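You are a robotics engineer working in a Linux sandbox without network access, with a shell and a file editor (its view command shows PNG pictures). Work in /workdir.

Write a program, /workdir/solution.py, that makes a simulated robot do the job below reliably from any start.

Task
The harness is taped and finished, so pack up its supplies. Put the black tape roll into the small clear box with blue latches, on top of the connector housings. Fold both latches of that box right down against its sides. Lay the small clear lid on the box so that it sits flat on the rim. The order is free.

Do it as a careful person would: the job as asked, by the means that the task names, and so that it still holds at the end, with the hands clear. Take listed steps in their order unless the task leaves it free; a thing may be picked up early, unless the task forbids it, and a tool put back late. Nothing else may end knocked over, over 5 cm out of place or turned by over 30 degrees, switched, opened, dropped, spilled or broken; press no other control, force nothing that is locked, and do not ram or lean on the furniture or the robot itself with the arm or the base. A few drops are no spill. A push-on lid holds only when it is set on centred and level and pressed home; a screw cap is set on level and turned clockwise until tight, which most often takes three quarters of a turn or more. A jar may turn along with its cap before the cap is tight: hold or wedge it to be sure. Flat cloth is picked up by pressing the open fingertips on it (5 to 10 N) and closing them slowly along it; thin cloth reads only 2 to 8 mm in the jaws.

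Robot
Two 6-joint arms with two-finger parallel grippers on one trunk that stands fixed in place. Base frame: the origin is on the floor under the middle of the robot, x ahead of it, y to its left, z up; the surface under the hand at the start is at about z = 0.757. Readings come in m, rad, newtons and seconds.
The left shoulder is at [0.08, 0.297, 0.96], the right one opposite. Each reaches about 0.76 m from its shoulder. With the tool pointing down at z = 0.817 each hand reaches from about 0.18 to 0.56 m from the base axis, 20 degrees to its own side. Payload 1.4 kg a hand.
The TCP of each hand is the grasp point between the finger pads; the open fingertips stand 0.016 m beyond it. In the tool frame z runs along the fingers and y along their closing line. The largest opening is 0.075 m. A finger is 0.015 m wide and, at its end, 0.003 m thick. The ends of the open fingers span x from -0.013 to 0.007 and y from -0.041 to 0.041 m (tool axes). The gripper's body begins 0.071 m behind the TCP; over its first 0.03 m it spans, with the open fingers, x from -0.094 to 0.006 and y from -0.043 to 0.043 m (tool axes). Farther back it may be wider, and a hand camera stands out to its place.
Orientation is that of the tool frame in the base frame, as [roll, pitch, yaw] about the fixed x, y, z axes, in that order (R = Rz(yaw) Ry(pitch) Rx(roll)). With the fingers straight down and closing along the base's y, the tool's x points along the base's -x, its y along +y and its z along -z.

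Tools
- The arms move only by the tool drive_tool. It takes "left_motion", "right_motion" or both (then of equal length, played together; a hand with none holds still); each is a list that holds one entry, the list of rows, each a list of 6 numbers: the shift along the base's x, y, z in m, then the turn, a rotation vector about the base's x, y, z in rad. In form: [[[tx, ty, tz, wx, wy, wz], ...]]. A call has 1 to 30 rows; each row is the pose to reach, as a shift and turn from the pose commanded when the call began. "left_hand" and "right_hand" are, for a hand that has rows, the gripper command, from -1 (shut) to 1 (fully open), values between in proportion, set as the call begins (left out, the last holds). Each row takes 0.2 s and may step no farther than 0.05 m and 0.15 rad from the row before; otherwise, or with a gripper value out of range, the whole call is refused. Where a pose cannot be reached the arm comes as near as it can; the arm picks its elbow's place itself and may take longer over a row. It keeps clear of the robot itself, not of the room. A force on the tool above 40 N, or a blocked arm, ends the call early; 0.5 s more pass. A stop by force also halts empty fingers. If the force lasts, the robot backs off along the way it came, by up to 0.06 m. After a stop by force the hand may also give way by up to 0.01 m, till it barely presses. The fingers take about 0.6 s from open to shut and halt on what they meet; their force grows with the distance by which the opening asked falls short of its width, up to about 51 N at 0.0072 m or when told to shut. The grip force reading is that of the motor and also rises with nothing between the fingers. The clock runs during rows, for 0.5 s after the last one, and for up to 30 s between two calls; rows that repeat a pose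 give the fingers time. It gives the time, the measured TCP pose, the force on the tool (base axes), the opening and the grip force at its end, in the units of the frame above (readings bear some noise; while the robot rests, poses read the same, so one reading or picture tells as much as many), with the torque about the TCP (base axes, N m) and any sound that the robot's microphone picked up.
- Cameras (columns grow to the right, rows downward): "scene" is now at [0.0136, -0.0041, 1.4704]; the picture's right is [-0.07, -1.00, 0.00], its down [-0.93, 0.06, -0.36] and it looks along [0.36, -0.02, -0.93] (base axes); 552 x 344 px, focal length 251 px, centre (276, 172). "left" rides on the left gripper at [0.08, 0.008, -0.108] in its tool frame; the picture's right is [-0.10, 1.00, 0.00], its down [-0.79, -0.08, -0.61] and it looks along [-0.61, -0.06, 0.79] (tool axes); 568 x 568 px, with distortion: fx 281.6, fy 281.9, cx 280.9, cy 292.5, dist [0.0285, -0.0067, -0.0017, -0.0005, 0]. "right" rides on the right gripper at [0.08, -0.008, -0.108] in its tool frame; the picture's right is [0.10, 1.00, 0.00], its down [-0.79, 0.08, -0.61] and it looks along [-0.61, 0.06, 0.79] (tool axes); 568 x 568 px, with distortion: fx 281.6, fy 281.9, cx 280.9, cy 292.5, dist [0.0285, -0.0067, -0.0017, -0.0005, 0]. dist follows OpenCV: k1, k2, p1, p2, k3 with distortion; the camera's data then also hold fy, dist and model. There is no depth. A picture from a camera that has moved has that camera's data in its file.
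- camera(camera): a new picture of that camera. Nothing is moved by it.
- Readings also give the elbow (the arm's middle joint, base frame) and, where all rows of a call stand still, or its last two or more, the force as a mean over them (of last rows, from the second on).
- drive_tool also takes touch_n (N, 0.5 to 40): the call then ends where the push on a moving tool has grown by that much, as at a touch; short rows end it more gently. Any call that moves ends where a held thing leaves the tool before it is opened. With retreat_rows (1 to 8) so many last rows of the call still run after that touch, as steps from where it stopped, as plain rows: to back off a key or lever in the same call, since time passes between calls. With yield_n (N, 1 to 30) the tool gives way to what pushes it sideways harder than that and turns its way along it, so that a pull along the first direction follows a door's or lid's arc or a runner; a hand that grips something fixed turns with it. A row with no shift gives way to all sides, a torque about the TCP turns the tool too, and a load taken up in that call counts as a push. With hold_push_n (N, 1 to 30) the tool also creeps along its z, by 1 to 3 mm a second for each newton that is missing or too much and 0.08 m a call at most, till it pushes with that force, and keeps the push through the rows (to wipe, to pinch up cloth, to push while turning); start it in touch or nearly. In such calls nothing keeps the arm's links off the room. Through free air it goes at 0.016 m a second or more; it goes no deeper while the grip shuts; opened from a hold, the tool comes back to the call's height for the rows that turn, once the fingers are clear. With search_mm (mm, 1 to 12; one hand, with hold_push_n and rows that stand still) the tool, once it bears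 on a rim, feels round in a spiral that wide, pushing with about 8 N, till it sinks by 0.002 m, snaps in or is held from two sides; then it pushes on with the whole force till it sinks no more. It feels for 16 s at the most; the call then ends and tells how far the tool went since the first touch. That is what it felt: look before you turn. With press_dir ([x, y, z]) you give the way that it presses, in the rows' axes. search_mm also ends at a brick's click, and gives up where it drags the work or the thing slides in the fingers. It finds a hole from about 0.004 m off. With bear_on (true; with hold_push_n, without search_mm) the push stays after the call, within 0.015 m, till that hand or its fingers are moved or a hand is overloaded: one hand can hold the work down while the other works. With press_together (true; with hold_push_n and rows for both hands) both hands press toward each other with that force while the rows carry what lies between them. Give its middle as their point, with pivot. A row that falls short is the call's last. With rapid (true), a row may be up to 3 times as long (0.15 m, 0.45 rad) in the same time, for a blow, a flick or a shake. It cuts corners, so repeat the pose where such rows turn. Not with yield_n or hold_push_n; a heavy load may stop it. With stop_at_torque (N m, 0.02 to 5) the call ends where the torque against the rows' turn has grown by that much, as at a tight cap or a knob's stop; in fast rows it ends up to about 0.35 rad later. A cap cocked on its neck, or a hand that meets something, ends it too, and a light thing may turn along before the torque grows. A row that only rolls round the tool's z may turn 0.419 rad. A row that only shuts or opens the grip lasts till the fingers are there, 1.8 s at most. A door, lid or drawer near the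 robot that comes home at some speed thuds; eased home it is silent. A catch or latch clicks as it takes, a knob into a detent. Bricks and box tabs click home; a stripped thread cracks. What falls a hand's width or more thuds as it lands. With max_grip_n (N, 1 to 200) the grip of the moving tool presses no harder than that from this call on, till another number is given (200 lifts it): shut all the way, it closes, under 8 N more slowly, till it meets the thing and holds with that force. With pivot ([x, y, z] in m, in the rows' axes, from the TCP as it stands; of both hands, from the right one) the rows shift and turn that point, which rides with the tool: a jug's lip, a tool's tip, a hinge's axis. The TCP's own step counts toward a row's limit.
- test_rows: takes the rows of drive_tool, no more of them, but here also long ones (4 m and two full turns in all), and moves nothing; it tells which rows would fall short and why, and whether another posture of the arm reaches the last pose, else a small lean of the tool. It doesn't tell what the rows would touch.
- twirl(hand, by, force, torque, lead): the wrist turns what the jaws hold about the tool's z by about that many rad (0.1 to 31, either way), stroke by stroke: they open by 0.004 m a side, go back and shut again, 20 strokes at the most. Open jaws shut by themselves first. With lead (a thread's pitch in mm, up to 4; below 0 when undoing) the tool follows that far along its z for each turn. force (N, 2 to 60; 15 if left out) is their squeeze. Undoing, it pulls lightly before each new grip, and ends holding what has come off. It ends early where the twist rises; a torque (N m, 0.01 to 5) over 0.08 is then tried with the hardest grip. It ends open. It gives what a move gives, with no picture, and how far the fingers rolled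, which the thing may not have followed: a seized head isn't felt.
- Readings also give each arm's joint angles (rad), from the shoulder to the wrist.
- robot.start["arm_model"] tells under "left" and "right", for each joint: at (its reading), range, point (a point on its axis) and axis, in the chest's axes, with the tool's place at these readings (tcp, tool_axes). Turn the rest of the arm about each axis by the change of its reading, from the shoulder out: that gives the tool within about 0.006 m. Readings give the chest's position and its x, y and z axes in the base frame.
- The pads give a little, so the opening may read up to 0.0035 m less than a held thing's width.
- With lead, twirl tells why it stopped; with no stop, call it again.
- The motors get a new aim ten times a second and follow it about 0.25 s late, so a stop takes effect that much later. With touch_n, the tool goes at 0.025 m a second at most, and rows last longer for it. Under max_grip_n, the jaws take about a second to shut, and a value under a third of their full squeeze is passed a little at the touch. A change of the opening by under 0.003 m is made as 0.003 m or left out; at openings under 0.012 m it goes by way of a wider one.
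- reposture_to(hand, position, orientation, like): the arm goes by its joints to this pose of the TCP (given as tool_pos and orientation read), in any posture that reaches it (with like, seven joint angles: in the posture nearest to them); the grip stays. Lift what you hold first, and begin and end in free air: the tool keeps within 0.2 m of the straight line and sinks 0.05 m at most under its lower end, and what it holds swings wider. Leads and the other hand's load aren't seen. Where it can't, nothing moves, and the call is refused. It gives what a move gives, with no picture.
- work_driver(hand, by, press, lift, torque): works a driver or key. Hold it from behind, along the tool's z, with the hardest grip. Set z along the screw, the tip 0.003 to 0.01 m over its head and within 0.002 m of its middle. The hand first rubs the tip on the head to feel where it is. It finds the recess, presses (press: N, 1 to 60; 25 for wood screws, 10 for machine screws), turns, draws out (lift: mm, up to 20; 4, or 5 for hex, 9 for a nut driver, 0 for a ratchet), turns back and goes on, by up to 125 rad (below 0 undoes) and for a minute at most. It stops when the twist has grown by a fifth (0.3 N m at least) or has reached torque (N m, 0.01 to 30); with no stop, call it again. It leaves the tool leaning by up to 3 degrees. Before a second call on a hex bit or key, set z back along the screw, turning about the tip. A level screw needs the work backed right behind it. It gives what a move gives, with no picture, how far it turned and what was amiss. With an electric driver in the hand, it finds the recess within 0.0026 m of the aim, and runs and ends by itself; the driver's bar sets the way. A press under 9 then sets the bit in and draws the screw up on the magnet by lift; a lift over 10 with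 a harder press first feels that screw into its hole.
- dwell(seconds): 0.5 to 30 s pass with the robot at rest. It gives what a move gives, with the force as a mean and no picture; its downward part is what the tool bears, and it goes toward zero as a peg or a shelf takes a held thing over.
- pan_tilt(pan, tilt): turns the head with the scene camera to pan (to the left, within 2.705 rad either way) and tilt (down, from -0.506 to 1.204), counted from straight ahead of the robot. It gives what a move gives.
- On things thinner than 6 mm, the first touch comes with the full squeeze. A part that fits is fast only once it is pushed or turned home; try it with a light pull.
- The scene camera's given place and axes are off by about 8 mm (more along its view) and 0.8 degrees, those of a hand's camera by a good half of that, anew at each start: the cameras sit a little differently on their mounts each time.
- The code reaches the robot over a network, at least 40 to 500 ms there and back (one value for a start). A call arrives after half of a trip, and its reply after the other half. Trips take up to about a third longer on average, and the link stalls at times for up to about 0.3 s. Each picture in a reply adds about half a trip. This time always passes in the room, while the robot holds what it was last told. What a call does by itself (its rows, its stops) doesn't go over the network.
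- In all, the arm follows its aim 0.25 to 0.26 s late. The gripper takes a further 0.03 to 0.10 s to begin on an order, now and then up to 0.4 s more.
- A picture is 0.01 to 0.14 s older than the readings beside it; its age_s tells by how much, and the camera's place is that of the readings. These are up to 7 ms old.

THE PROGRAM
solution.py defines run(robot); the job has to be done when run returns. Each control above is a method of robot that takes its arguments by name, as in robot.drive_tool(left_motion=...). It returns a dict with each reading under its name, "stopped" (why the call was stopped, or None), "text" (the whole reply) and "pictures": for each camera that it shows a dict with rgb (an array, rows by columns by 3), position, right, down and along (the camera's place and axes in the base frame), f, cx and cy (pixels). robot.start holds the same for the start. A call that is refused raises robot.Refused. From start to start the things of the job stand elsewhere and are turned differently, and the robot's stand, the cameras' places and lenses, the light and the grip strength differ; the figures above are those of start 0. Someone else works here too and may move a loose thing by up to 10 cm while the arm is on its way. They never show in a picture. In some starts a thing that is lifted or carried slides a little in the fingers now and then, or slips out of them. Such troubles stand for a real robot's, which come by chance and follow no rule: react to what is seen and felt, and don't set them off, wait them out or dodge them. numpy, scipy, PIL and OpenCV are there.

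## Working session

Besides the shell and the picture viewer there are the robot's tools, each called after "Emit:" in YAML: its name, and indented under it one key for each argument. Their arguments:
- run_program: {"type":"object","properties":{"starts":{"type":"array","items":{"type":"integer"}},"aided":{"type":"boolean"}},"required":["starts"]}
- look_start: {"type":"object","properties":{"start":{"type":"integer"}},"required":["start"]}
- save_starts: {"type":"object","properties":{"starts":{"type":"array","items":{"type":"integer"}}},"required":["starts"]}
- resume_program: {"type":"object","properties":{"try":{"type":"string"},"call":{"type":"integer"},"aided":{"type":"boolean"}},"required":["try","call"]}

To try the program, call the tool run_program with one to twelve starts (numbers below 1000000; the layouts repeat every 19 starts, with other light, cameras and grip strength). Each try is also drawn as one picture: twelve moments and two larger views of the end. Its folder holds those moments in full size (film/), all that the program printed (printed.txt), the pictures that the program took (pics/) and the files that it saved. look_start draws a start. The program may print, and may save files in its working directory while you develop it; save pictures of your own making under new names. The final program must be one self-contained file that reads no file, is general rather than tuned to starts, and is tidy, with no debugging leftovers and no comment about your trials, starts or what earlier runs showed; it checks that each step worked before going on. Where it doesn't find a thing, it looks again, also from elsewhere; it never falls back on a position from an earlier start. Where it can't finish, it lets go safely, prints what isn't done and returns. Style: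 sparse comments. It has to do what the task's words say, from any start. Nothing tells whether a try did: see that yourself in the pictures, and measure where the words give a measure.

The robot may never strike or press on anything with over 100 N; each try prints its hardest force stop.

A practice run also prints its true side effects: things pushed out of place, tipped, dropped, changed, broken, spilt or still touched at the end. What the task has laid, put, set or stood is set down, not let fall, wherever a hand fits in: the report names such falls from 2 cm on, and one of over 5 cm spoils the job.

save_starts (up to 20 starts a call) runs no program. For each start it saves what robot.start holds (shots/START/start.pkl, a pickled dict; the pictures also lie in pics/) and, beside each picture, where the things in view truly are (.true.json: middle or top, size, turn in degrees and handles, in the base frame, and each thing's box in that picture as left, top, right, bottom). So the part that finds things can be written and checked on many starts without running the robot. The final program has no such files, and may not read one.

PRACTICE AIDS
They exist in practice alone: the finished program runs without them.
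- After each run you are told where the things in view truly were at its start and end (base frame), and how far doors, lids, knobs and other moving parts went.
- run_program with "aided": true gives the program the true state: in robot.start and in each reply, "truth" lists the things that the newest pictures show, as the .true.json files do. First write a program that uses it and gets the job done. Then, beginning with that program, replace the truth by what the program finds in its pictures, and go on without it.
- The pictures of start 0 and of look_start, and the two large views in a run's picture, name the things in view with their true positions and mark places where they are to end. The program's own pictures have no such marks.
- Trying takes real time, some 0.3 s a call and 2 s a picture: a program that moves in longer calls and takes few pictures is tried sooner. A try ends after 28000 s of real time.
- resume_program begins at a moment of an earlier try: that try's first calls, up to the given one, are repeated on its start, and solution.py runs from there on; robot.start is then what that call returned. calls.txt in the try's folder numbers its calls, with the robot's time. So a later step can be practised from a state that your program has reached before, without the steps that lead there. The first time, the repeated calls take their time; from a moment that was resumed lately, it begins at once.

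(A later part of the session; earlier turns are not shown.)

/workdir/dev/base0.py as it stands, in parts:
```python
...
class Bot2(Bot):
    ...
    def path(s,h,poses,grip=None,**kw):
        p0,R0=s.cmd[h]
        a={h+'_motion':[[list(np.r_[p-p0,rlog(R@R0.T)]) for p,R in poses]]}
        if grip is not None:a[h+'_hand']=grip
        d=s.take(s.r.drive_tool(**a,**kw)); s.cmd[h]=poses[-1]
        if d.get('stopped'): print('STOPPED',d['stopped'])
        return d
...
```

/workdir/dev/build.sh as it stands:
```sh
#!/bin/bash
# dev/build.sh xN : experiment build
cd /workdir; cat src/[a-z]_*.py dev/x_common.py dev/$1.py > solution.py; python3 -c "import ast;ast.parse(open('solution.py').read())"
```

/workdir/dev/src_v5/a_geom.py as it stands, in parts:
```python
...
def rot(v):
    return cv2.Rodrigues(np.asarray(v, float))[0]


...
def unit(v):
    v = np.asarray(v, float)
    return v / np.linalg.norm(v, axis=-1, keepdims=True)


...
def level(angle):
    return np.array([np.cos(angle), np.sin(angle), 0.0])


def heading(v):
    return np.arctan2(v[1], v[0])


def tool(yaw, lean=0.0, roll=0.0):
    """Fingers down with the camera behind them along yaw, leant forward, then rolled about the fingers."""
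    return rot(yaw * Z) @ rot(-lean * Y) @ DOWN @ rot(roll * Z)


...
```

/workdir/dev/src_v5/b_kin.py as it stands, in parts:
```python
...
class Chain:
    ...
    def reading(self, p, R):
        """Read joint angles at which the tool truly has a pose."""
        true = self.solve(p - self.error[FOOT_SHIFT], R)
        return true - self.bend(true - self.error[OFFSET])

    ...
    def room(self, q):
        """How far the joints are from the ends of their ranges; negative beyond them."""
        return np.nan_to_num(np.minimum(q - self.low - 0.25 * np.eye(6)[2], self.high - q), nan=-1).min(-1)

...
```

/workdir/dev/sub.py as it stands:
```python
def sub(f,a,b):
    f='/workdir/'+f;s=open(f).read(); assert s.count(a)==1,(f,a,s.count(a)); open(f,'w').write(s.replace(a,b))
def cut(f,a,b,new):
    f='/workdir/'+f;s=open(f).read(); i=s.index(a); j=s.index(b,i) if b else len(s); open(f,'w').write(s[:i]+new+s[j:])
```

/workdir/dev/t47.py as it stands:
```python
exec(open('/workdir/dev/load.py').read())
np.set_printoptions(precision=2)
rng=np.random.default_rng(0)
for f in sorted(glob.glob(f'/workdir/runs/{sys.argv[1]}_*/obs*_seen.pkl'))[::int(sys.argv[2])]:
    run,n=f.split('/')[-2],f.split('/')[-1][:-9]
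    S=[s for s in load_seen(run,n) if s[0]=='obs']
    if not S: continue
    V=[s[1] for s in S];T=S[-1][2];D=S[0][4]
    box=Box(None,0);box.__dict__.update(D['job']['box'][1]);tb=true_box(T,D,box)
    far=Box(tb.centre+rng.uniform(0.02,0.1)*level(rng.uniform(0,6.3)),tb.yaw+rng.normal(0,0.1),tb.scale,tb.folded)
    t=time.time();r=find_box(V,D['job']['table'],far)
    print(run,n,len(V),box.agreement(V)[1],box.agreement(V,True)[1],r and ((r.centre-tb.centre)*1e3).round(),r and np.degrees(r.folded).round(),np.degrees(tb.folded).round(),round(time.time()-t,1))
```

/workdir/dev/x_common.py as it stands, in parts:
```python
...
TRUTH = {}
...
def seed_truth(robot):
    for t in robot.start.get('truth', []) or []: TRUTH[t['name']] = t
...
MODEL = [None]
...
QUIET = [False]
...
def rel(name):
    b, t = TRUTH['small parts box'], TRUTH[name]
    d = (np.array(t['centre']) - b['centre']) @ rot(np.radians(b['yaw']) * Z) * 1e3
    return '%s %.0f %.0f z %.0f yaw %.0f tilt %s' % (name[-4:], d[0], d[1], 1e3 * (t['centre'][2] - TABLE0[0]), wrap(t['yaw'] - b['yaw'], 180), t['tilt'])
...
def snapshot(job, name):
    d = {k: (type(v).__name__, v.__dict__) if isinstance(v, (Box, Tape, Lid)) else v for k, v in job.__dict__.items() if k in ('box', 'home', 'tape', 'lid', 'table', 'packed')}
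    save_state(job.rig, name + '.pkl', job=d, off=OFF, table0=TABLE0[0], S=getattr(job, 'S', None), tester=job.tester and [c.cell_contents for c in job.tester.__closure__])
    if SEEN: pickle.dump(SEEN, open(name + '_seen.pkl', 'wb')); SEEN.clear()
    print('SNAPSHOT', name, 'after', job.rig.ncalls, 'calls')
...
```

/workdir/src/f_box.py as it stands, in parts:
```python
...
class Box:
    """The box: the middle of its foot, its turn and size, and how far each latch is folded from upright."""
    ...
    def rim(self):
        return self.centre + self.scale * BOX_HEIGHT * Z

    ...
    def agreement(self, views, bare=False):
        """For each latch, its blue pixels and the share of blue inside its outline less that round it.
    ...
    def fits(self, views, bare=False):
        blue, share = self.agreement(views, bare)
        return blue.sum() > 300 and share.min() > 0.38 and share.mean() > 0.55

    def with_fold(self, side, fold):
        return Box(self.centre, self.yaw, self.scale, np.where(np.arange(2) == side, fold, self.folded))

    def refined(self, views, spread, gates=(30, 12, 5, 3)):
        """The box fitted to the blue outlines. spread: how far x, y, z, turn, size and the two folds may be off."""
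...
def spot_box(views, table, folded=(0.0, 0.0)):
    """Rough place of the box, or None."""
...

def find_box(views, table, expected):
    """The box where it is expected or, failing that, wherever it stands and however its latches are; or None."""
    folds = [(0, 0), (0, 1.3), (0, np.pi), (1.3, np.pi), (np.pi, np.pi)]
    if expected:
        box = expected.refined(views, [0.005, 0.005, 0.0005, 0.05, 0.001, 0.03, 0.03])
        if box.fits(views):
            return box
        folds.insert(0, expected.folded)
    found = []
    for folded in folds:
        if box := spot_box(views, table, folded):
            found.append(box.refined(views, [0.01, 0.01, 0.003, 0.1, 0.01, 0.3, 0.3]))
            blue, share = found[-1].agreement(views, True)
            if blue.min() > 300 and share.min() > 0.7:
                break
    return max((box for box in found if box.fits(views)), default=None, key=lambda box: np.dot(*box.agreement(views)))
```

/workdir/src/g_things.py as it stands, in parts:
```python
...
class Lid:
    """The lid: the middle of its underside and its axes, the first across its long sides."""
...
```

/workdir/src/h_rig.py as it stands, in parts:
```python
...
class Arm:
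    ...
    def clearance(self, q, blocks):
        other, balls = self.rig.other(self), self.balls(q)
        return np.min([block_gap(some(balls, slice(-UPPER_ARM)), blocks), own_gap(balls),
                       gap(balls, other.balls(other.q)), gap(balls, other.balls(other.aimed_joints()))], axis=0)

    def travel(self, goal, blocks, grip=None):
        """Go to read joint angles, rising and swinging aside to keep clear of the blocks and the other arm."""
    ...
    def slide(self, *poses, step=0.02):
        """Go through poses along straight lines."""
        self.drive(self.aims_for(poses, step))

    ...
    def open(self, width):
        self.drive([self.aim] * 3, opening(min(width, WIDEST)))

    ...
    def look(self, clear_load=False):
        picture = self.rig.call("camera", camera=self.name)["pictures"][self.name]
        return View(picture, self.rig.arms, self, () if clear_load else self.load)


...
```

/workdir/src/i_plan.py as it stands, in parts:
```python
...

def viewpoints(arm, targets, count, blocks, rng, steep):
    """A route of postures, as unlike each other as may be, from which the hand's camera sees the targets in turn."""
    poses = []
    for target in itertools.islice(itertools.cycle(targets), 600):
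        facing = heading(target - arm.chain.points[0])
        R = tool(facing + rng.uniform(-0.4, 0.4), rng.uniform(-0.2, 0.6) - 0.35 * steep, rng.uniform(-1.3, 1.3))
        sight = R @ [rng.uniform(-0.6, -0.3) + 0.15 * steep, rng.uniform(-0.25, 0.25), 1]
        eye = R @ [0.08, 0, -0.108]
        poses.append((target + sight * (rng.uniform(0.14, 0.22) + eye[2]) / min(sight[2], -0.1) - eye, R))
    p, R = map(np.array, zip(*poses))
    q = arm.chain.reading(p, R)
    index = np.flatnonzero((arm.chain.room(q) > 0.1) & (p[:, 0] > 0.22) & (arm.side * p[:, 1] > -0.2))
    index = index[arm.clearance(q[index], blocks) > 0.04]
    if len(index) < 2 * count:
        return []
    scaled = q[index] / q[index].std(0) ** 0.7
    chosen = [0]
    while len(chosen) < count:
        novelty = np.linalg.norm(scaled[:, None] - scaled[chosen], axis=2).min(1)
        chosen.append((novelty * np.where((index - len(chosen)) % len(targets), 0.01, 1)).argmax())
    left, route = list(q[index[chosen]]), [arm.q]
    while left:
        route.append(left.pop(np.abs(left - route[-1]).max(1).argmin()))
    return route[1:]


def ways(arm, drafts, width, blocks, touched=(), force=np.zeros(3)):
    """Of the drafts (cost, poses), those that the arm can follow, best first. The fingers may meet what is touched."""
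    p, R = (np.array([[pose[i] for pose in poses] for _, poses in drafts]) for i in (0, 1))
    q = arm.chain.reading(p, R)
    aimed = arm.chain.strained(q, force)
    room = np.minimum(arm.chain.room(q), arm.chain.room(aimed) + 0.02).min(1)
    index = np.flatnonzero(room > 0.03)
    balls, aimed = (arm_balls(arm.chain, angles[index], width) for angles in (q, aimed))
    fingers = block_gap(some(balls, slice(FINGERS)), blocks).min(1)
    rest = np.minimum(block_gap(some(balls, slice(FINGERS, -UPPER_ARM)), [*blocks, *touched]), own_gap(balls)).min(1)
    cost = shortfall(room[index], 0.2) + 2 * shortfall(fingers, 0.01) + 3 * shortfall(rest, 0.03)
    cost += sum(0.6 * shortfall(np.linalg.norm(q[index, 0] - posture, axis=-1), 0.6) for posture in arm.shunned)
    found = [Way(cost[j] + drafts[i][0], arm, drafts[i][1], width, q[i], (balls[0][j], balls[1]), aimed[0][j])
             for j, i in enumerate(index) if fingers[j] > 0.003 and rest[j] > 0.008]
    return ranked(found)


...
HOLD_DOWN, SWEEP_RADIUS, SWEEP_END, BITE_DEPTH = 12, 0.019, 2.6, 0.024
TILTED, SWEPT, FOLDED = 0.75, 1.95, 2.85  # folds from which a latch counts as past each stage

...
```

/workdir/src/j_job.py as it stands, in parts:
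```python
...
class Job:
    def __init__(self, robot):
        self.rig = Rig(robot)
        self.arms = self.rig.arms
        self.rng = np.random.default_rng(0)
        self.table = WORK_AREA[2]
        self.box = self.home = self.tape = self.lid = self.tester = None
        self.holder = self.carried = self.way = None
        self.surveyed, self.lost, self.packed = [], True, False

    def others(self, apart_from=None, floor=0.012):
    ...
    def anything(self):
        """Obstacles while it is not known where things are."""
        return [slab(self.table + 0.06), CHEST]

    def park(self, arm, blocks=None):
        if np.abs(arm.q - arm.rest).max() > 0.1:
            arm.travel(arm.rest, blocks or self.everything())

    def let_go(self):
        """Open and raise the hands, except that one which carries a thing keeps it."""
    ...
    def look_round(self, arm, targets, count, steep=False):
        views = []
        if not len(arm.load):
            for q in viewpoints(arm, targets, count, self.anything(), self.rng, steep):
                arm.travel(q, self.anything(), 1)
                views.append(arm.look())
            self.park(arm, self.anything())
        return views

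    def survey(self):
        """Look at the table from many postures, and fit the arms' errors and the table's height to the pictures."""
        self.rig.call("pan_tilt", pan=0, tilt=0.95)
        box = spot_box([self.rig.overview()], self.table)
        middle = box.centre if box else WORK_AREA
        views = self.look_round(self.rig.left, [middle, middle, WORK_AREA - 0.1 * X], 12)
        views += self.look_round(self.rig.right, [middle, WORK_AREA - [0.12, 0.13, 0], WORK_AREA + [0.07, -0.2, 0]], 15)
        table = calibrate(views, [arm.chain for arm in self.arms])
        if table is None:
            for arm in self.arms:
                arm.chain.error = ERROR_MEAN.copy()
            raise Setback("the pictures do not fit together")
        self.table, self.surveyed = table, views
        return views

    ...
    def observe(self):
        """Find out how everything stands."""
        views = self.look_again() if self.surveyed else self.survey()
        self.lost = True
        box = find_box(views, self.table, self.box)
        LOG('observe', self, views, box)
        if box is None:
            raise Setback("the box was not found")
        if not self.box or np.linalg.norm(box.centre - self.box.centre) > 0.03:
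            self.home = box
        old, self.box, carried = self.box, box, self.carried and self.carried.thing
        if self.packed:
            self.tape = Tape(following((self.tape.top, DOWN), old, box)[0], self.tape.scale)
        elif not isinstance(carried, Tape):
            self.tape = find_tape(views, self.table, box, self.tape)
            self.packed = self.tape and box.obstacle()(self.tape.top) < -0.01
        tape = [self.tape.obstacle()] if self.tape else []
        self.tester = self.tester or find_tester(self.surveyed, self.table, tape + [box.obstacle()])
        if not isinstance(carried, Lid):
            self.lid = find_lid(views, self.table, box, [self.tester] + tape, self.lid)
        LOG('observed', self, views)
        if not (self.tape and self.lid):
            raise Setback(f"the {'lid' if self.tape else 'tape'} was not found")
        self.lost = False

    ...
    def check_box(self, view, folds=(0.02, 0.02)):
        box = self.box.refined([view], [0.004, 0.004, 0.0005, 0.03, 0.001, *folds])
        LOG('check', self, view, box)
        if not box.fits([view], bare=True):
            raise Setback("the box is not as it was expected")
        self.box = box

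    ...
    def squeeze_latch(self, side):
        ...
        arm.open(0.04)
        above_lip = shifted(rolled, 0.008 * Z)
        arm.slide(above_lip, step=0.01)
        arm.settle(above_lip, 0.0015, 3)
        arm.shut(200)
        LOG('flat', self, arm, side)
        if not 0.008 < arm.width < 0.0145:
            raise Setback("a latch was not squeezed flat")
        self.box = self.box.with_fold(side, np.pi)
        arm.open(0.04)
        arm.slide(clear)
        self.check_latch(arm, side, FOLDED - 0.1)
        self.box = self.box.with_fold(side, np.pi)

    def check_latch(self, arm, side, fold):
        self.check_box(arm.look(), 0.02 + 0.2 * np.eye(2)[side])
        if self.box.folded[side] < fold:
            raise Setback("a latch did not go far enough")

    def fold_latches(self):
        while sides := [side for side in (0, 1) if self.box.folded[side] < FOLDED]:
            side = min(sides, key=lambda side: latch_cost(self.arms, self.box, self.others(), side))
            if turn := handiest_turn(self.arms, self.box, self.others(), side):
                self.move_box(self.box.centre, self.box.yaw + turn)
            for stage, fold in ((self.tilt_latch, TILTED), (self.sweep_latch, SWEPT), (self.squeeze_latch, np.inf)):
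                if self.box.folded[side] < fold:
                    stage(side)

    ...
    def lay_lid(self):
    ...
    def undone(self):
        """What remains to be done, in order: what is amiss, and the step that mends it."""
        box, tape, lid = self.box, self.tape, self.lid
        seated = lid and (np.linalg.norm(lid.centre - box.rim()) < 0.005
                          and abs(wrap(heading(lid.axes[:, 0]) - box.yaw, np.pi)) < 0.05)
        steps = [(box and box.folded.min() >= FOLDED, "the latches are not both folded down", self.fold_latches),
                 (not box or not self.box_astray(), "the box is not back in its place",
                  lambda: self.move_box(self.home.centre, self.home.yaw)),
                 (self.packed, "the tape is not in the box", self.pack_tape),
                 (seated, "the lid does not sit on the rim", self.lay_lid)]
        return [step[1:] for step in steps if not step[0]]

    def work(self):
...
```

```bash
cd /workdir && export OMP_NUM_THREADS=1 OPENBLAS_NUM_THREADS=1 && python3 - <<'E'
import sys;sys.path.insert(0,'dev')
from sub import *
cut('src/f_box.py','def find_box','','''def find_box(views, table, expected):
    """The box where it is expected or, failing that, wherever it stands and however its latches are; or None."""
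    def guesses():
        if expected:
            yield expected, 0.03
            yield spot_box(views, expected.centre[2], expected.folded), 0.03
        for folded in (0, 0), (0, 1.3), (0, np.pi), (1.3, np.pi), (np.pi, np.pi):
            yield spot_box(views, table, folded), 0.3

    found = []
    for box, doubt in (guess for guess in guesses() if guess[0]):
        for gates in (30, 12), (30, 12, 5, 3):
            box = box.refined(views, [0.007, 0.007, doubt / 100, 0.07, doubt / 40, doubt, doubt], gates)
        if box.fits(views):
            found.append(box)
            if box.agreement(views)[1].min() > 0.7:
                break
    box = max(found, default=None, key=lambda box: np.dot(*box.agreement(views)))
    if box and expected and np.cos(box.yaw - expected.yaw) < 0:
        return Box(box.centre, box.yaw + np.pi, box.scale, box.folded[::-1])
    return box
''')
cut('src/i_plan.py','def viewpoints','def ways(','''def viewpoints(arm, targets, count, blocks, rng, steep):
    """A route of postures, as unlike each other as may be, from which the hand's camera sees the targets in turn."""
    poses = []
    for target in itertools.islice(itertools.cycle(targets), 900):
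        facing = heading(target - arm.chain.points[0])
        R = tool(facing + rng.uniform(-0.4, 0.4), rng.uniform(-0.2 - 0.35 * steep, 0.6), rng.uniform(-1.3, 1.3))
        sight = unit(R @ [rng.uniform(-0.6, -0.3) + 0.15 * steep, rng.uniform(-0.25, 0.25), 1])
        eye = R @ [0.08, 0, -0.108]
        poses.append((target + sight * (rng.uniform(0.14, 0.22) + eye[2]) / min(sight[2], -0.1) - eye, R, -sight[2]))
    p, R, steepness = map(np.array, zip(*poses))
    q = arm.chain.reading(p, R)
    index = np.flatnonzero((arm.chain.room(q) > 0.1) & (p[:, 0] > 0.22) & (arm.side * p[:, 1] > -0.2))
    index = index[arm.clearance(q[index], blocks) > 0.04]
    if len(index) < 2 * count:
        return []
    scaled, worth = q[index] / q[index].std(0) ** 0.7, steepness[index] ** (6 * steep)
    chosen = [np.argmax(worth * (index % len(targets) == 0))]
    while len(chosen) < count:
        novelty = worth * np.linalg.norm(scaled[:, None] - scaled[chosen], axis=2).min(1)
        chosen.append((novelty * np.where((index - len(chosen)) % len(targets), 0.01, 1)).argmax())
    left, route = list(q[index[chosen]]), [arm.q]
    while left:
        route.append(left.pop(np.abs(left - route[-1]).max(1).argmin()))
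    return route[1:]


''')
cut('src/j_job.py','        views = []\n        if not len(arm.load):','    def survey','''        if len(arm.load):
            return [arm.look()]
        views = []
        for q in viewpoints(arm, targets, count, self.anything(), self.rng, steep):
            arm.travel(q, self.anything(), 1)
            views.append(arm.look())
        self.park(arm, self.anything())
        return views

''')
sub('src/j_job.py','''        self.surveyed, self.lost, self.packed = [], True, False
''','''        self.surveyed, self.lost, self.packed, self.flat = [], True, False, np.zeros(2, bool)
''')
sub('src/j_job.py','''        old, self.box, carried = self.box, box, self.carried and self.carried.thing
''','''        old, self.box, carried = self.box, box, self.carried and self.carried.thing
        self.flat &= (box.folded > FOLDED) | bool(self.packed)
''')
sub('src/j_job.py','''        self.box = self.box.with_fold(side, np.pi)
        arm.open(0.04)
        arm.slide(clear)
        self.check_latch(arm, side, FOLDED - 0.1)
        self.box = self.box.with_fold(side, np.pi)
''','''        self.box, self.flat[side] = self.box.with_fold(side, np.pi), True
        arm.open(0.04)
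        arm.slide(clear)
        self.check_box(arm.look())
''')
sub('src/j_job.py','''        while sides := [side for side in (0, 1) if self.box.folded[side] < FOLDED]:
''','''        while sides := [side for side in (0, 1) if not self.flat[side]]:
''')
sub('src/j_job.py','(box and box.folded.min() >= FOLDED, "the','(self.flat.all(), "the')
sub('src/i_plan.py','0.75, 1.95, 2.85','0.75, 1.95, 2.75')
E
python3 dev/t47.py 033 2; sed -n 1,66p src/a_geom.py
```

```text
033_start0 obs0 27 [0.85 0.92] [0.85 0.92] [-0. -0. -0.] [-3. -1.] [0. 0.] 4.3
033_start0 obs11 12 [1.   0.93] [0.22 0.83] [0. 1. 1.] [179. 177.] [180. 180.] 1.1
033_start0 obs13 12 [0.94 0.95] [0.42 0.75] [-1. -0.  1.] [179. 179.] [180. 180.] 2.3
033_start0 obs15 8 [0.93 0.93] [0.37 0.68] [-0. -1.  1.] [179. 178.] [180. 180.] 1.7
033_start0 obs2 8 [1.   0.93] [0.89 0.91] [ 0. -1.  1.] [178. 179.] [180. 180.] 1.5
033_start0 obs4 8 [0.93 0.94] [0.47 0.82] [ 0. -0.  0.] [178. 178.] [180. 180.] 0.9
033_start0 obs6 8 [0.95 0.94] [0.43 0.87] [0. 0. 0.] [179. 178.] [180. 180.] 1.0
033_start0 obs8 12 [0.95 0.93] [0.19 0.87] None None [180. 180.] 4.0
033_start1 obs0 27 [0.91 0.84] [0.91 0.84] [ 0.  0. -0.] [-0. -6.] [0. 0.] 4.1
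033_start1 obs11 12 [0.88 1.  ] [0.87 0.1 ] None None [180. 180.] 3.9
033_start1 obs13 12 [0.88 0.91] [0.81 0.12] None None [180. 180.] 3.7
033_start1 obs1 8 [0.84 0.9 ] [0.84 0.9 ] [ 0. -1. -1.] [48. -3.] [51.  0.] 1.6
033_start1 obs3 8 [0.78 0.93] [0.53 0.64] [ 3.  2. -1.] [191. 179.] [180. 180.] 1.7
033_start1 obs5 8 [0.77 0.96] [0.69 0.69] [1. 1. 0.] [174. 180.] [180. 180.] 0.9
033_start1 obs7 8 [0.93 0.98] [0.85 0.78] [-0. -1.  0.] [179. 176.] [180. 180.] 1.7
033_start1 obs9 12 [0.9  0.86] [0.85 0.21] [ 6. 22.  0.] [178. 180.] [180. 180.] 4.0
033_start7 obs1 8 [0.88 0.87] [0.88 0.87] [ 1. -1.  1.] [ 1. -3.] [0. 0.] 0.8
033_start7 obs3 8 [0.96 0.88] [0.96 0.88] [-0. -1. -0.] [139.  -2.] [136.   0.] 1.9
033_start7 obs5 8 [1.   0.93] [0.89 0.91] [ 1.  1. -0.] [180. 179.] [180. 180.] 0.8
033_start7 obs7 8 [0.92 1.  ] [0.92 0.86] [-0. -0.  0.] [179. 178.] [180. 180.] 0.9
"""Pack the tape roll into the clear box, fold its latches down and lay the lid on it."""
import collections
import itertools

import cv2
import numpy as np
from scipy import ndimage, optimize, sparse
from scipy.spatial.transform import Rotation

HANDS = ("left", "right")
JOINTS = [0, 1, 3, 4, 5, 6]
X, Y, Z = np.eye(3)
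DOWN = np.diag([-1.0, 1.0, -1.0])
WORK_AREA = np.array([0.5, 0.0, 0.757])  # middle of the table top within reach


# ---------------------------------------------------------------- geometry

def rot(v):
    return cv2.Rodrigues(np.asarray(v, float))[0]


def rotvec(R):
    return Rotation.from_matrix(R).as_rotvec()


def unit(v):
    v = np.asarray(v, float)
    return v / np.linalg.norm(v, axis=-1, keepdims=True)


def square_up(M):
    U, _, V = np.linalg.svd(M)
    return U @ V


def skew(v):
    S = np.zeros(v.shape[:-1] + (3, 3))
    S[..., 2, 1], S[..., 0, 2], S[..., 1, 0] = v[..., 0], v[..., 1], v[..., 2]
    return S - np.swapaxes(S, -1, -2)


def wrap(angle, period=2 * np.pi):
    return (angle + period / 2) % period - period / 2


def level(angle):
    return np.array([np.cos(angle), np.sin(angle), 0.0])


def heading(v):
    return np.arctan2(v[1], v[0])


def tool(yaw, lean=0.0, roll=0.0):
    """Fingers down with the camera behind them along yaw, leant forward, then rolled about the fingers."""
    return rot(yaw * Z) @ rot(-lean * Y) @ DOWN @ rot(roll * Z)


def turned(pose, point, turn):
    Q = rot(turn)
    return point + Q @ (pose[0] - point), Q @ pose[1]


def shifted(pose, shift):
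    return pose[0] + shift, pose[1]
```

```bash
cd /workdir && cat > dev/x14.py <<'E'


class Finished(Exception): pass
def run(robot):
    import io, contextlib, traceback
    global lid_putting_ways
    seed_truth(robot); MODEL[0] = {k: robot.start[k] for k in ('arm_model', 'chest position')}; QUIET[0] = True
    job = Job(robot); observe = job.observe; notes = []; putting = lid_putting_ways
    rng = np.random.default_rng(int(1e4 * abs(TRUTH['small parts box']['centre'][1])))
    def hooked():
        global lid_putting_ways
        b, t = TRUTH['small parts box'], TRUTH['small box lid']
        if not (job.lid and job.lid.on_box and not job.carried): return observe()
        for i in range(2):
            job.lost = False; job.lid = Lid(job.box.rim(), rot(job.box.yaw * Z), True)
            try: observe()
            except Setback as e: print('(', e, ')')
        b, t = TRUTH['small parts box'], TRUTH['small box lid']
        notes.append((job.rig.ncalls, rel('small box lid')))
        if len(notes) > 1: raise Finished
        job.lid = Lid(np.array(t['centre']) - [0, 0, 0.01] - np.r_[b['centre'][:2], b['foot_top_z'][0]] + job.box.centre, rot(np.radians(t['yaw']) * Z), True)
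        d, a = rng.uniform(0.006, 0.02) * level(rng.uniform(0, 6.3)), rng.normal(0, 0.06)
        lid_putting_ways = lambda arm, lid, grasp, width, box, others: putting(arm, lid, grasp, width, Box(box.centre + d, box.yaw + a, box.scale, box.folded), others)
        job.lay_lid(); job.let_go(); hooked()
    job.observe = hooked
    with open('log.txt', 'w') as log, contextlib.redirect_stdout(log):
        try: job.work()
        except Finished: pass
        except Exception: print('Setback CRASH', traceback.format_exc())
    print([l[l.index('Setback') + 9:].strip()[:70] for l in open('log.txt') if 'Setback' in l], notes)
E
sed -i "s/'table', 'packed')}/'table', 'packed', 'flat')}/" dev/x_common.py; bash dev/build.sh x14
```

```text
(no output)
```

Emit:
run_program:
  starts: [2,3,4,5,6,7]
  aided: true

```text
start 2: the program ran to its end; ended at 837 s after 439 calls; force stops 0; side effects: none; picture: runs/038_start2/film.png
truly, at the start (base frame, m): left latch of the small parts box middle [0.535, 0.155, 0.82], turned to 180.0 degrees (shut 0.0, open 180.0); right latch of the small parts box middle [0.455, 0.057, 0.82], turned to 180.0 degrees (shut 0.0, open 180.0); insulating tape middle [0.474, -0.172, 0.765], turned 116.0 degrees; small parts box middle [0.495, 0.106, 0.784], turned -129.0 degrees; small box lid middle [0.326, -0.115, 0.767], turned 142.0 degrees; small box rim top [0.495, 0.106, 0.811], turned -129.0 degrees; connector housing middle [0.441, 0.112, 0.765], turned 159.0 degrees; connector housing middle [0.46, 0.135, 0.765], turned 137.0 degrees; connector housing middle [0.479, 0.159, 0.765], turned -129.0 degrees; connector housing middle [0.464, 0.092, 0.765], turned -31.0 degrees; connector housing middle [0.484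, 0.116, 0.765], turned -110.0 degrees; connector housing middle [0.503, 0.139, 0.765], turned 119.0 degrees; connector housing middle [0.488, 0.073, 0.765], turned -20.0 degrees; connector housing middle [0.507, 0.096, 0.765], turned -130.0 degrees; connector housing middle [0.527, 0.12, 0.765], turned 29.0 degrees; connector housing middle [0.511, 0.053, 0.765], turned -153.0 degrees
truly, at the end (base frame, m): left latch of the small parts box middle [0.537, 0.154, 0.791], turned to -0.0 degrees (shut 0.0, open 180.0); right latch of the small parts box middle [0.45, 0.057, 0.791], turned to -0.0 degrees (shut 0.0, open 180.0); insulating tape middle [0.497, 0.106, 0.779], turned 116.0 degrees; small parts box middle [0.493, 0.105, 0.784], turned -132.0 degrees; small box lid middle [0.509, 0.113, 0.822], turned -134.0 degrees; small box rim top [0.493, 0.105, 0.811], turned -132.0 degrees
truly, parts that move: left latch of the small parts box turns from 0 (shut) to 180 (open) degrees: 180 at the start, -0 to 180 on the way, -0 at the end; right latch of the small parts box turns from 0 (shut) to 180 (open) degrees: 180 at the start, -0 to 180 on the way, -0 at the end; tester power switch turns from -22 (shut) to 22 (open) degrees: -22 at the start, -22 to -22 on the way, -22 at the end; test button slides from 0 (shut) to 4 (open) mm: -0 at the start, -0 to -0 on the way, -0 at the end
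['there is no clear way for the left arm.'] [(365, ' lid 1 -1 z 65 yaw 0 tilt 0'), (439, ' lid -17 7 z 65 yaw -2 tilt 0')]

start 3: the program ran to its end; ended at 345 s after 176 calls; force stops 0; side effects: small box was pushed out of place; small box is still touched; picture: runs/038_start3/film.png
truly, at the start (base frame, m): left latch of the small parts box middle [0.605, 0.087, 0.833], turned to 180.0 degrees (shut 0.0, open 180.0); right latch of the small parts box middle [0.485, 0.124, 0.833], turned to 180.0 degrees (shut 0.0, open 180.0); insulating tape middle [0.638, -0.168, 0.778], turned -126.0 degrees; small parts box middle [0.545, 0.105, 0.796], turned 163.0 degrees; small box lid middle [0.357, -0.04, 0.779], turned 84.0 degrees; small box rim top [0.545, 0.105, 0.824], turned 163.0 degrees; connector housing middle [0.511, 0.1, 0.778], turned -88.0 degrees; connector housing middle [0.52, 0.129, 0.778], turned -99.0 degrees; connector housing middle [0.502, 0.071, 0.778], turned 140.0 degrees; connector housing middle [0.529, 0.158, 0.778], turned 91.0 degrees; connector housing middle [0.55, 0.12, 0.778], turned -178.0 degrees; connector housing middle [0.54, 0.091, 0.778], turned 162.0 degrees; connector housing middle [0.531, 0.062, 0.778], turned -128.0 degrees; connector housing middle [0.559, 0.149, 0.778], turned 70.0 degrees; connector housing middle [0.57, 0.082, 0.778], turned -39.0 degrees; connector housing middle [0.579, 0.111, 0.778], turned 51.0 degrees
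truly, at the end (base frame, m): left latch of the small parts box middle [0.596, 0.048, 0.825], turned to 112.7 degrees (shut 0.0, open 180.0); right latch of the small parts box middle [0.503, 0.156, 0.803], turned to -0.0 degrees (shut 0.0, open 180.0); insulating tape middle [0.638, -0.168, 0.778], turned -126.0 degrees; small parts box middle [0.545, 0.106, 0.796], turned 131.0 degrees; small box lid middle [0.357, -0.04, 0.779], turned 84.0 degrees; small box rim top [0.545, 0.106, 0.824], turned 131.0 degrees; connector housing middle [0.561, 0.158, 0.778], turned 58.0 degrees; 6-way harness connector middle [0.605, 0.214, 0.773], turned -134.0 degrees; connector housing middle [0.58, 0.136, 0.778], turned 38.0 degrees; connector housing middle [0.539, 0.136, 0.778], turned -131.0 degrees; connector housing middle [0.554, 0.072, 0.778], turned -70.0 degrees; connector housing middle [0.558, 0.115, 0.778], turned 150.0 degrees; connector housing middle [0.577, 0.093, 0.778], turned 19.0 degrees; connector housing middle [0.531, 0.052, 0.778], turned -116.0 degrees; connector housing middle [0.6, 0.113, 0.778], turned 132.0 degrees; black-sleeved harness branch middle [0.608, 0.261, 0.771]
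truly, parts that move: left latch of the small parts box turns from 0 (shut) to 180 (open) degrees: 180 at the start, 112.7 to 180 on the way, 112.7 at the end; right latch of the small parts box turns from 0 (shut) to 180 (open) degrees: 180 at the start, -0 to 180 on the way, -0 at the end; tester power switch turns from -22 (shut) to 22 (open) degrees: -22 at the start, -22 to -22 on the way, -22 at the end; test button slides from 0 (shut) to 4 (open) mm: -0 at the start, -0 to -0 on the way, -0 at the end
['RASH Traceback (most recent call last):'] []

start 4: the program ran to its end; ended at 990 s after 480 calls; force stops 0; side effects: none; picture: runs/038_start4/film.png
truly, at the start (base frame, m): left latch of the small parts box middle [0.481, 0.146, 0.829], turned to 180.0 degrees (shut 0.0, open 180.0); right latch of the small parts box middle [0.533, 0.031, 0.829], turned to 180.0 degrees (shut 0.0, open 180.0); insulating tape middle [0.54, -0.1, 0.775], turned -14.0 degrees; small parts box middle [0.507, 0.088, 0.793], turned -65.0 degrees; small box lid middle [0.396, -0.247, 0.775], turned 168.0 degrees; small box rim top [0.507, 0.088, 0.82], turned -65.0 degrees; connector housing middle [0.452, 0.097, 0.774], turned -65.0 degrees; connector housing middle [0.48, 0.11, 0.774], turned -177.0 degrees; connector housing middle [0.465, 0.069, 0.774], turned -159.0 degrees; connector housing middle [0.493, 0.082, 0.774], turned -46.0 degrees; connector housing middle [0.508, 0.122, 0.774], turned 93.0 degrees; connector housing middle [0.478, 0.042, 0.774], turned -137.0 degrees; connector housing middle [0.521, 0.095, 0.774], turned -66.0 degrees; connector housing middle [0.506, 0.054, 0.774], turned 33.0 degrees; connector housing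 middle [0.536, 0.135, 0.774], turned 48.0 degrees; connector housing middle [0.533, 0.067, 0.774], turned 44.0 degrees
truly, at the end (base frame, m): left latch of the small parts box middle [0.478, 0.147, 0.8], turned to -0.0 degrees (shut 0.0, open 180.0); right latch of the small parts box middle [0.533, 0.029, 0.8], turned to -0.0 degrees (shut 0.0, open 180.0); insulating tape middle [0.503, 0.091, 0.788], turned -13.0 degrees; small parts box middle [0.506, 0.088, 0.793], turned -65.0 degrees; small box lid middle [0.505, 0.099, 0.83], turned 117.0 degrees; small box rim top [0.506, 0.088, 0.82], turned -65.0 degrees
truly, parts that move: left latch of the small parts box turns from 0 (shut) to 180 (open) degrees: 180 at the start, -0 to 180 on the way, -0 at the end; right latch of the small parts box turns from 0 (shut) to 180 (open) degrees: 180 at the start, -0 to 180 on the way, -0 at the end; test button slides from 0 (shut) to 4 (open) mm: -0 at the start, -0 to -0 on the way, -0 at the end; tester power switch turns from -22 (shut) to 22 (open) degrees: -22 at the start, -22 to -22 on the way, -22 at the end
['the left arm did not get through: out of reach.', 'the tape has moved.'] [(407, ' lid 0 -1 z 65 yaw 0 tilt 0'), (480, ' lid -10 4 z 65 yaw 2 tilt 0')]

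start 5: the program ran to its end; ended at 751 s after 410 calls; force stops 0; side effects: none; picture: runs/038_start5/film.png
truly, at the start (base frame, m): left latch of the small parts box middle [0.561, 0.076, 0.83], turned to 180.0 degrees (shut 0.0, open 180.0); right latch of the small parts box middle [0.495, -0.031, 0.83], turned to 180.0 degrees (shut 0.0, open 180.0); insulating tape middle [0.586, -0.164, 0.775], turned 111.0 degrees; small parts box middle [0.528, 0.022, 0.794], turned -122.0 degrees; small box lid middle [0.415, -0.149, 0.777], turned 133.0 degrees; small box rim top [0.528, 0.022, 0.821], turned -122.0 degrees; connector housing middle [0.473, 0.021, 0.775], turned 166.0 degrees; connector housing middle [0.489, 0.046, 0.775], turned 145.0 degrees; connector housing middle [0.505, 0.072, 0.775], turned -121.0 degrees; connector housing middle [0.499, 0.004, 0.775], turned -23.0 degrees; connector housing middle [0.515, 0.03, 0.775], turned -103.0 degrees; connector housing middle [0.531, 0.056, 0.775], turned 127.0 degrees; connector housing middle [0.525, -0.012, 0.775], turned -13.0 degrees; grey lead terminal farther from the olive bench middle [0.519, -0.213, 0.768], turned 166.0 degrees; connector housing middle [0.541, 0.014, 0.775], turned -122.0 degrees; connector housing middle [0.551, -0.028, 0.775], turned -145.0 degrees
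truly, at the end (base frame, m): left latch of the small parts box middle [0.572, 0.076, 0.801], turned to -0.0 degrees (shut 0.0, open 180.0); right latch of the small parts box middle [0.499, -0.032, 0.801], turned to -0.0 degrees (shut 0.0, open 180.0); insulating tape middle [0.536, 0.023, 0.789], turned 126.0 degrees; small parts box middle [0.535, 0.022, 0.794], turned -124.0 degrees; small box lid middle [0.543, 0.04, 0.832], turned 57.0 degrees; small box rim top [0.535, 0.022, 0.821], turned -124.0 degrees
truly, parts that move: left latch of the small parts box turns from 0 (shut) to 180 (open) degrees: 180 at the start, -0 to 180 on the way, -0 at the end; right latch of the small parts box turns from 0 (shut) to 180 (open) degrees: 180 at the start, -0 to 180 on the way, -0 at the end; tester power switch turns from -22 (shut) to 22 (open) degrees: -22 at the start, -22 to -22 on the way, -22 at the end; test button slides from 0 (shut) to 4 (open) mm: -0 at the start, -0 to -0 on the way, -0 at the end
[] [(331, ' lid 1 -2 z 65 yaw 0 tilt 0'), (410, ' lid -19 -3 z 65 yaw 1 tilt 0')]

start 6: the program ran to its end; ended at 1246 s after 586 calls; force stops 0; side effects: none; picture: runs/038_start6/film.png
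truly, at the start (base frame, m): left latch of the small parts box middle [0.558, -0.036, 0.814], turned to 180.0 degrees (shut 0.0, open 180.0); right latch of the small parts box middle [0.459, -0.114, 0.814], turned to 180.0 degrees (shut 0.0, open 180.0); insulating tape middle [0.43, -0.342, 0.759], turned 21.0 degrees; small parts box middle [0.508, -0.075, 0.778], turned -142.0 degrees; small box lid middle [0.354, -0.142, 0.76], turned -49.0 degrees; small box rim top [0.508, -0.075, 0.805], turned -142.0 degrees; grey lead terminal farther from the olive bench middle [0.496, -0.312, 0.752], turned 159.0 degrees; connector housing middle [0.456, -0.058, 0.759], turned 146.0 degrees; connector housing middle [0.494, -0.106, 0.759], turned -33.0 degrees; connector housing middle [0.475, -0.082, 0.759], turned -43.0 degrees; connector housing middle [0.513, -0.13, 0.759], turned -165.0 degrees; connector housing middle [0.48, -0.039, 0.759], turned 125.0 degrees; connector housing middle [0.504, -0.02, 0.759], turned -141.0 degrees; connector housing middle [0.518, -0.087, 0.759], turned -142.0 degrees; connector housing middle [0.499, -0.063, 0.759], turned -123.0 degrees; connector housing middle [0.537, -0.111, 0.759], turned -73.0 degrees
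truly, at the end (base frame, m): left latch of the small parts box middle [0.577, -0.046, 0.784], turned to -0.0 degrees (shut 0.0, open 180.0); right latch of the small parts box middle [0.474, -0.125, 0.784], turned to -0.0 degrees (shut 0.0, open 180.0); insulating tape middle [0.524, -0.088, 0.773], turned 21.0 degrees; small parts box middle [0.526, -0.086, 0.778], turned -143.0 degrees; small box lid middle [0.537, -0.076, 0.815], turned 43.0 degrees; small box rim top [0.526, -0.086, 0.805], turned -143.0 degrees; small plug housing middle [0.546, -0.597, 0.767], turned 105.0 degrees; small plug housing middle [0.544, -0.608, 0.767], turned 156.0 degrees; grey lead terminal farther from the olive bench middle [0.496, -0.312, 0.752], turned 159.0 degrees; small plug housing middle [0.554, -0.616, 0.772], turned -174.0 degrees; small plug housing middle [0.559, -0.594, 0.768], turned 163.0 degrees; small plug housing middle [0.556, -0.584, 0.758], turned 38.0 degrees; small plug housing middle [0.57, -0.582, 0.772], turned 171.0 degrees; small plug housing middle [0.567, -0.606, 0.772], turned -146.0 degrees; small plug housing middle [0.57, -0.582, 0.762], turned -75.0 degrees; small plug housing middle [0.564, -0.63, 0.772], turned 1.0 degrees
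truly, parts that move: left latch of the small parts box turns from 0 (shut) to 180 (open) degrees: 180 at the start, -0 to 180 on the way, -0 at the end; right latch of the small parts box turns from 0 (shut) to 180 (open) degrees: 180 at the start, -0 to 180 on the way, -0 at the end; tester power switch turns from -22 (shut) to 22 (open) degrees: -22 at the start, -22 to -22 on the way, -22 at the end; test button slides from 0 (shut) to 4 (open) mm: -0 at the start, -0 to -0 on the way, -0 at the end
['a latch did not go far enough.', 'a latch did not go far enough.', 'the box is not as it was expected.'] [(516, ' lid 1 2 z 65 yaw -1 tilt 0'), (586, ' lid -15 -1 z 65 yaw 6 tilt 0')]

start 7: the program ran to its end; ended at 1064 s after 505 calls; force stops 0; side effects: none; picture: runs/038_start7/film.png
truly, at the start (base frame, m): left latch of the small parts box middle [0.632, -0.07, 0.819], turned to 180.0 degrees (shut 0.0, open 180.0); right latch of the small parts box middle [0.531, 0.005, 0.819], turned to 180.0 degrees (shut 0.0, open 180.0); insulating tape middle [0.591, -0.216, 0.764], turned 13.0 degrees; small parts box middle [0.582, -0.033, 0.783], turned 143.0 degrees; small box lid middle [0.342, -0.174, 0.765], turned 113.0 degrees; small box rim top [0.582, -0.033, 0.81], turned 143.0 degrees; connector housing middle [0.53, -0.051, 0.764], turned 120.0 degrees; grey lead terminal farther from the olive bench middle [0.516, -0.263, 0.757], turned 160.0 degrees; connector housing middle [0.554, -0.069, 0.764], turned -148.0 degrees; connector housing middle [0.548, -0.027, 0.764], turned -108.0 degrees; connector housing middle [0.579, -0.088, 0.764], turned -103.0 degrees; connector housing middle [0.572, -0.045, 0.764],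 turned 143.0 degrees; connector housing middle [0.566, -0.002, 0.764], turned -118.0 degrees; connector housing middle [0.597, -0.063, 0.764], turned -59.0 degrees; connector housing middle [0.591, -0.02, 0.764], turned 162.0 degrees; grey lead middle [0.611, -0.169, 0.756]
truly, at the end (base frame, m): left latch of the small parts box middle [0.625, -0.081, 0.79], turned to -0.0 degrees (shut 0.0, open 180.0); right latch of the small parts box middle [0.539, 0.017, 0.79], turned to -0.0 degrees (shut 0.0, open 180.0); insulating tape middle [0.583, -0.031, 0.778], turned 28.0 degrees; small parts box middle [0.582, -0.032, 0.783], turned 131.0 degrees; small box lid middle [0.599, -0.039, 0.82], turned 134.0 degrees; small box rim top [0.582, -0.032, 0.81], turned 131.0 degrees; small plug housing middle [0.574, -0.558, 0.77], turned 157.0 degrees; small plug housing middle [0.576, -0.548, 0.771], turned 105.0 degrees
truly, parts that move: left latch of the small parts box turns from 0 (shut) to 180 (open) degrees: 180 at the start, -0 to 180 on the way, -0 at the end; right latch of the small parts box turns from 0 (shut) to 180 (open) degrees: 180 at the start, -0 to 180 on the way, -0 at the end; test button slides from 0 (shut) to 4 (open) mm: -0 at the start, -0 to -0 on the way, -0 at the end; tester power switch turns from -22 (shut) to 22 (open) degrees: -22 at the start, -22 to -22 on the way, -22 at the end
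['a latch did not go far enough.', 'the lid has moved.'] [(426, ' lid 1 -1 z 65 yaw 0 tilt 0'), (505, ' lid -16 -8 z 65 yaw 3 tilt 0')]
```

```bash
cd /workdir; tail -22 runs/038_start3/log.txt | cut -c1-200; for s in 2 4 6 7; do echo "=== $s"; grep -B3 "Setback" runs/038_start$s/log.txt | cut -c1-520; done; grep -h -E "^(bite|flat|rolled)" runs/038_start*/log.txt | cut -c1-110
```

```text
    try: job.work()
         ~~~~~~~~^^
  File "solution.py", line 1904, in work
    self.undone()[0][1]()
    ~~~~~~~~~~~~~~~~~~~^^
  File "solution.py", line 1781, in fold_latches
    stage(side)
    ~~~~~^^^^^^
  File "solution.py", line 1726, in sweep_latch
    arm.push(arm.chain.reading(*goal), force * spoke(out, 0.75 * angle + 0.625 * np.pi))
    ~~~~~~~~^^^^^^^^^^^^^^^^^^^^^^^^^^^^^^^^^^^^^^^^^^^^^^^^^^^^^^^^^^^^^^^^^^^^^^^^^^^^
  File "solution.py", line 1175, in push
    self.glide(self.chain.strained(q, force), pace=pace)
    ~~~~~~~~~~^^^^^^^^^^^^^^^^^^^^^^^^^^^^^^^^^^^^^^^^^^
  File "solution.py", line 1130, in glide
    path = self.chain.frames(joint_path([self.aimed_joints(), *goals], 0.02 * pace))
                             ~~~~~~~~~~^^^^^^^^^^^^^^^^^^^^^^^^^^^^^^^^^^^^^^^^^^^^
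  File "solution.py", line 1054, in joint_path
    return np.concatenate([np.linspace(a, b, 2 + int(np.abs(b - a).max() / step)) for a, b in zip(route, route[1:])])
                                                 ~~~^^^^^^^^^^^^^^^^^^^^^^^^^^^^
ValueError: cannot convert float NaN to integer

=== 2
pinched l w 8.8; tilted l w 8.4; chk err 2 0 -1.3 folds 180 57 true 180 53 agree [0.96 0.66] box 495 109 -132
chk err 8 -2 -0.1 folds 181 55 true 180 53 agree [0.87 0.88] box 495 109 -132
2 a 37 r 19 d 0; 2 a 38 r 19 d 0; 5 a 47 r 19 d 0; 5 a 54 r 19 d 0; 7 a 88 r 23 d 0; 7 a 106 r 23 d 0; 7 a 116 r 24 d 0; 7 a 123 r 23 d 0; 7 a 127 r 22 d 0; 10 a 145 r 26 d 0; chk err 5 -1 1.1 folds 180 155 true 180 161 agree [0.91 0.94] box 495 109 -133
Setback: there is no clear way for the left arm.
=== 4
chk err 0 2 -0.1 folds 147 -5 true 151 0 agree [0.82 0.79] box 507 87 -65
bite     l tip -3 -2 folds [177.   0.] w 14.8 F [-1. -0.  4.] | box [0.508, 0.09] -67.0 tilt 9
   TEXT 115 left hand out of reach, approached as far as the arm can: row 1 (row 1: the arm can't take that pose from this posture; short by 0.0 m and 0.052 rad)
Setback: the left arm did not get through: out of reach.
--
  tape [-0.  1.  6.] 0.25 lid [  0.   1. -10.] 0.1 [19. 25. 15.  8.] | true tape 185 -49 z 10 yaw 51 tilt 0  lid 257 -241 z 10 yaw 53 tilt 0
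SNAPSHOT obs2 after 252 calls
tape (array([ 49., -22.,   6.]), 0.0) (array([ 51., -22.,   6.]), 0.002) tape 143 -83 z 10 yaw 52 tilt 0
Setback: the tape has moved.
=== 6
pinched l w 8.4; tilted l w 8.6; chk err -1 3 0.3 folds 75 1 true 67 0 agree [0.82 0.79] box 508 -72 -144
chk err 0 -1 0.4 folds 75 1 true 67 0 agree [0.78 0.72] box 508 -72 -143
2 a 55 r 20 d 0; 2 a 55 r 20 d 0; 5 a 59 r 20 d 0; 7 a 63 r 20 d 0; 10 a 65 r 20 d 0; 12 a 75 r 22 d 0; 12 a 84 r 23 d 0; 12 a 97 r 19 d 0; 12 a 102 r 15 d 0; 15 a 105 r 14 d 0; 17 a 114 r 14 d 0; 17 a 115 r 12 d 0; 20 a 133 r 13 d 0; chk err 1 -2 -0.1 folds 104 1 true 93 0 agree [0.91 0.73] box 507 -72 -143
Setback: a latch did not go far enough.
--
chk err 1 -1 -0.8 folds 98 1 true 93 0 agree [0.88 0.95] box 507 -72 -143
took r w 2.7; held r w 2.7; chk err 3 -3 1.6 folds 97 -0 true 93 0 agree [0.92 0.74] box 507 -70 -144
2 a 85 r 20 d 0; 2 a 87 r 21 d 0; 5 a 91 r 18 d 0; 7 a 94 r 17 d 0; 10 a 100 r 16 d 0; 12 a 109 r 18 d -0; 12 a 124 r 17 d -0; 12 a 131 r 16 d -0; 15 a 141 r 13 d -0; chk err 0 -1 -0.6 folds 110 0 true 106 0 agree [0.94 0.77] box 507 -70 -144
Setback: a latch did not go far enough.
--
chk err -1 0 0.4 folds 179 -1 true 180 0 agree [0.91 0.89] box 521 -81 -146
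took l w 2.4; held l w 2.4; chk err -1 -1 0.3 folds 177 -1 true 180 0 agree [0.96 0.95] box 522 -82 -146
pinched r w 10.0; tilted r w 8.4; chk err -2 -3 0.1 folds 177 76 true 180 69 agree [0.51 0.36] box 521 -85 -146
Setback: the box is not as it was expected.
=== 7
pinched r w 8.4; tilted r w 8.7; chk err 1 -0 -0.6 folds 60 -5 true 69 0 agree [0.8  0.98] box 577 -35 143
chk err 3 -1 -0.1 folds 60 -4 true 69 0 agree [0.94 0.96] box 577 -35 143
2 a 56 r 17 d 0; 2 a 58 r 17 d 0; 5 a 62 r 17 d 0; 7 a 66 r 17 d 0; 10 a 69 r 18 d 0; 12 a 75 r 18 d 0; 15 a 99 r 21 d 0; 15 a 103 r 17 d 0; 17 a 108 r 16 d 0; 20 a 117 r 16 d 0; 20 a 137 r 9 d 0; chk err 4 1 -0.4 folds 107 -4 true 90 0 agree [0.87 0.96] box 578 -35 144
Setback: a latch did not go far enough.
--
  tape [-0.  0.  7.] 0.29 lid [-0. -1. -9.] 0.5 [23. 31. 23. 15.] | true tape 0 -1 z 23 yaw 77 tilt 0  lid 50 274 z 10 yaw -18 tilt 0
SNAPSHOT obs3 after 325 calls
lid (array([-58., -22.,  -9.]), 2.8, array([ 3.,  4., 11.,  4.])) (array([-62., -25.,  -9.]), 4.5, array([ 2.,  1.,  9., -2.]))
Setback: the lid has moved.
bite     l tip 4 -18 folds [165.   0.] w 17.1 F [-2.  2.  3.] | box [0.498, 0.114] -132.0 tilt 1
flat     l tip -3 -15 folds [180.   0.] w 11.5 F [ 2. -1.  2.] | box [0.497, 0.109] -131.0 tilt 0
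bite     l tip 1 -12 folds [180. 170.] w 16.4 F [ 2. -1.  6.] | box [0.491, 0.105] -131.0 tilt 4
flat     l tip -1 -16 folds [180. 180.] w 12.3 F [ 3. -2.  0.] | box [0.493, 0.105] -132.0 tilt 0
bite     r tip -9 4 folds [180.   0.] w 13.1 F [-1. -1.  5.] | box [0.55, 0.111] 161.0 tilt 11
flat     r tip -4 -13 folds [180.   0.] w 12.2 F [3. 0. 0.] | box [0.547, 0.112] 161.0 tilt 0
bite     l tip -3 -2 folds [177.   0.] w 14.8 F [-1. -0.  4.] | box [0.508, 0.09] -67.0 tilt 9
bite     l tip -0 -11 folds [180.   0.] w 16.3 F [ 2. -1.  6.] | box [0.506, 0.093] -67.0 tilt 4
flat     l tip -1 -16 folds [180.   0.] w 12.2 F [-4.  2.  1.] | box [0.506, 0.093] -67.0 tilt 0
bite     r tip 1 -4 folds [180. 168.] w 14.8 F [4. 3. 2.] | box [0.505, 0.087] -64.0 tilt 5
flat     r tip -2 -9 folds [180. 180.] w 11.0 F [ 2.  1. -1.] | box [0.506, 0.088] -65.0 tilt 0
bite     l tip -0 -14 folds [167.   0.] w 17.0 F [-2.  1.  4.] | box [0.532, 0.028] -125.0 tilt 1
flat     l tip -3 -14 folds [180.   0.] w 12.2 F [-6.  3.  0.] | box [0.532, 0.026] -125.0 tilt 0
bite     l tip -0 -17 folds [180. 168.] w 18.1 F [-1.  1.  4.] | box [0.533, 0.022] -123.0 tilt 2
flat     l tip -3 -14 folds [180. 180.] w 11.8 F [0. 0. 0.] | box [0.535, 0.022] -124.0 tilt 0
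bite     l tip 2 -1 folds [163.   0.] w 11.6 F [ 2. -2.  6.] | box [0.523, -0.079] -147.0 tilt 0
flat     l tip -4 -13 folds [180.   0.] w 11.9 F [-1.  1. -0.] | box [0.521, -0.081] -146.0 tilt 0
bite     l tip -1 -9 folds [180. 165.] w 15.9 F [-1.  2.  2.] | box [0.522, -0.089] -143.0 tilt 1
flat     l tip -4 -7 folds [180. 180.] w 11.3 F [ 4. -6.  0.] | box [0.524, -0.088] -142.0 tilt 1
bite     r tip -7 -4 folds [180.   0.] w 15.2 F [3. 1. 6.] | box [0.589, -0.032] 141.0 tilt 8
flat     r tip -4 -11 folds [180.   0.] w 12.2 F [ 0. -1.  2.] | box [0.587, -0.03] 141.0 tilt 1
bite     r tip -0 -14 folds [180. 172.] w 17.9 F [-1. -0.  4.] | box [0.583, -0.035] 132.0 tilt 2
flat     r tip -3 -11 folds [180. 180.] w 11.8 F [-7. -2. -0.] | box [0.582, -0.033] 131.0 tilt 0
```

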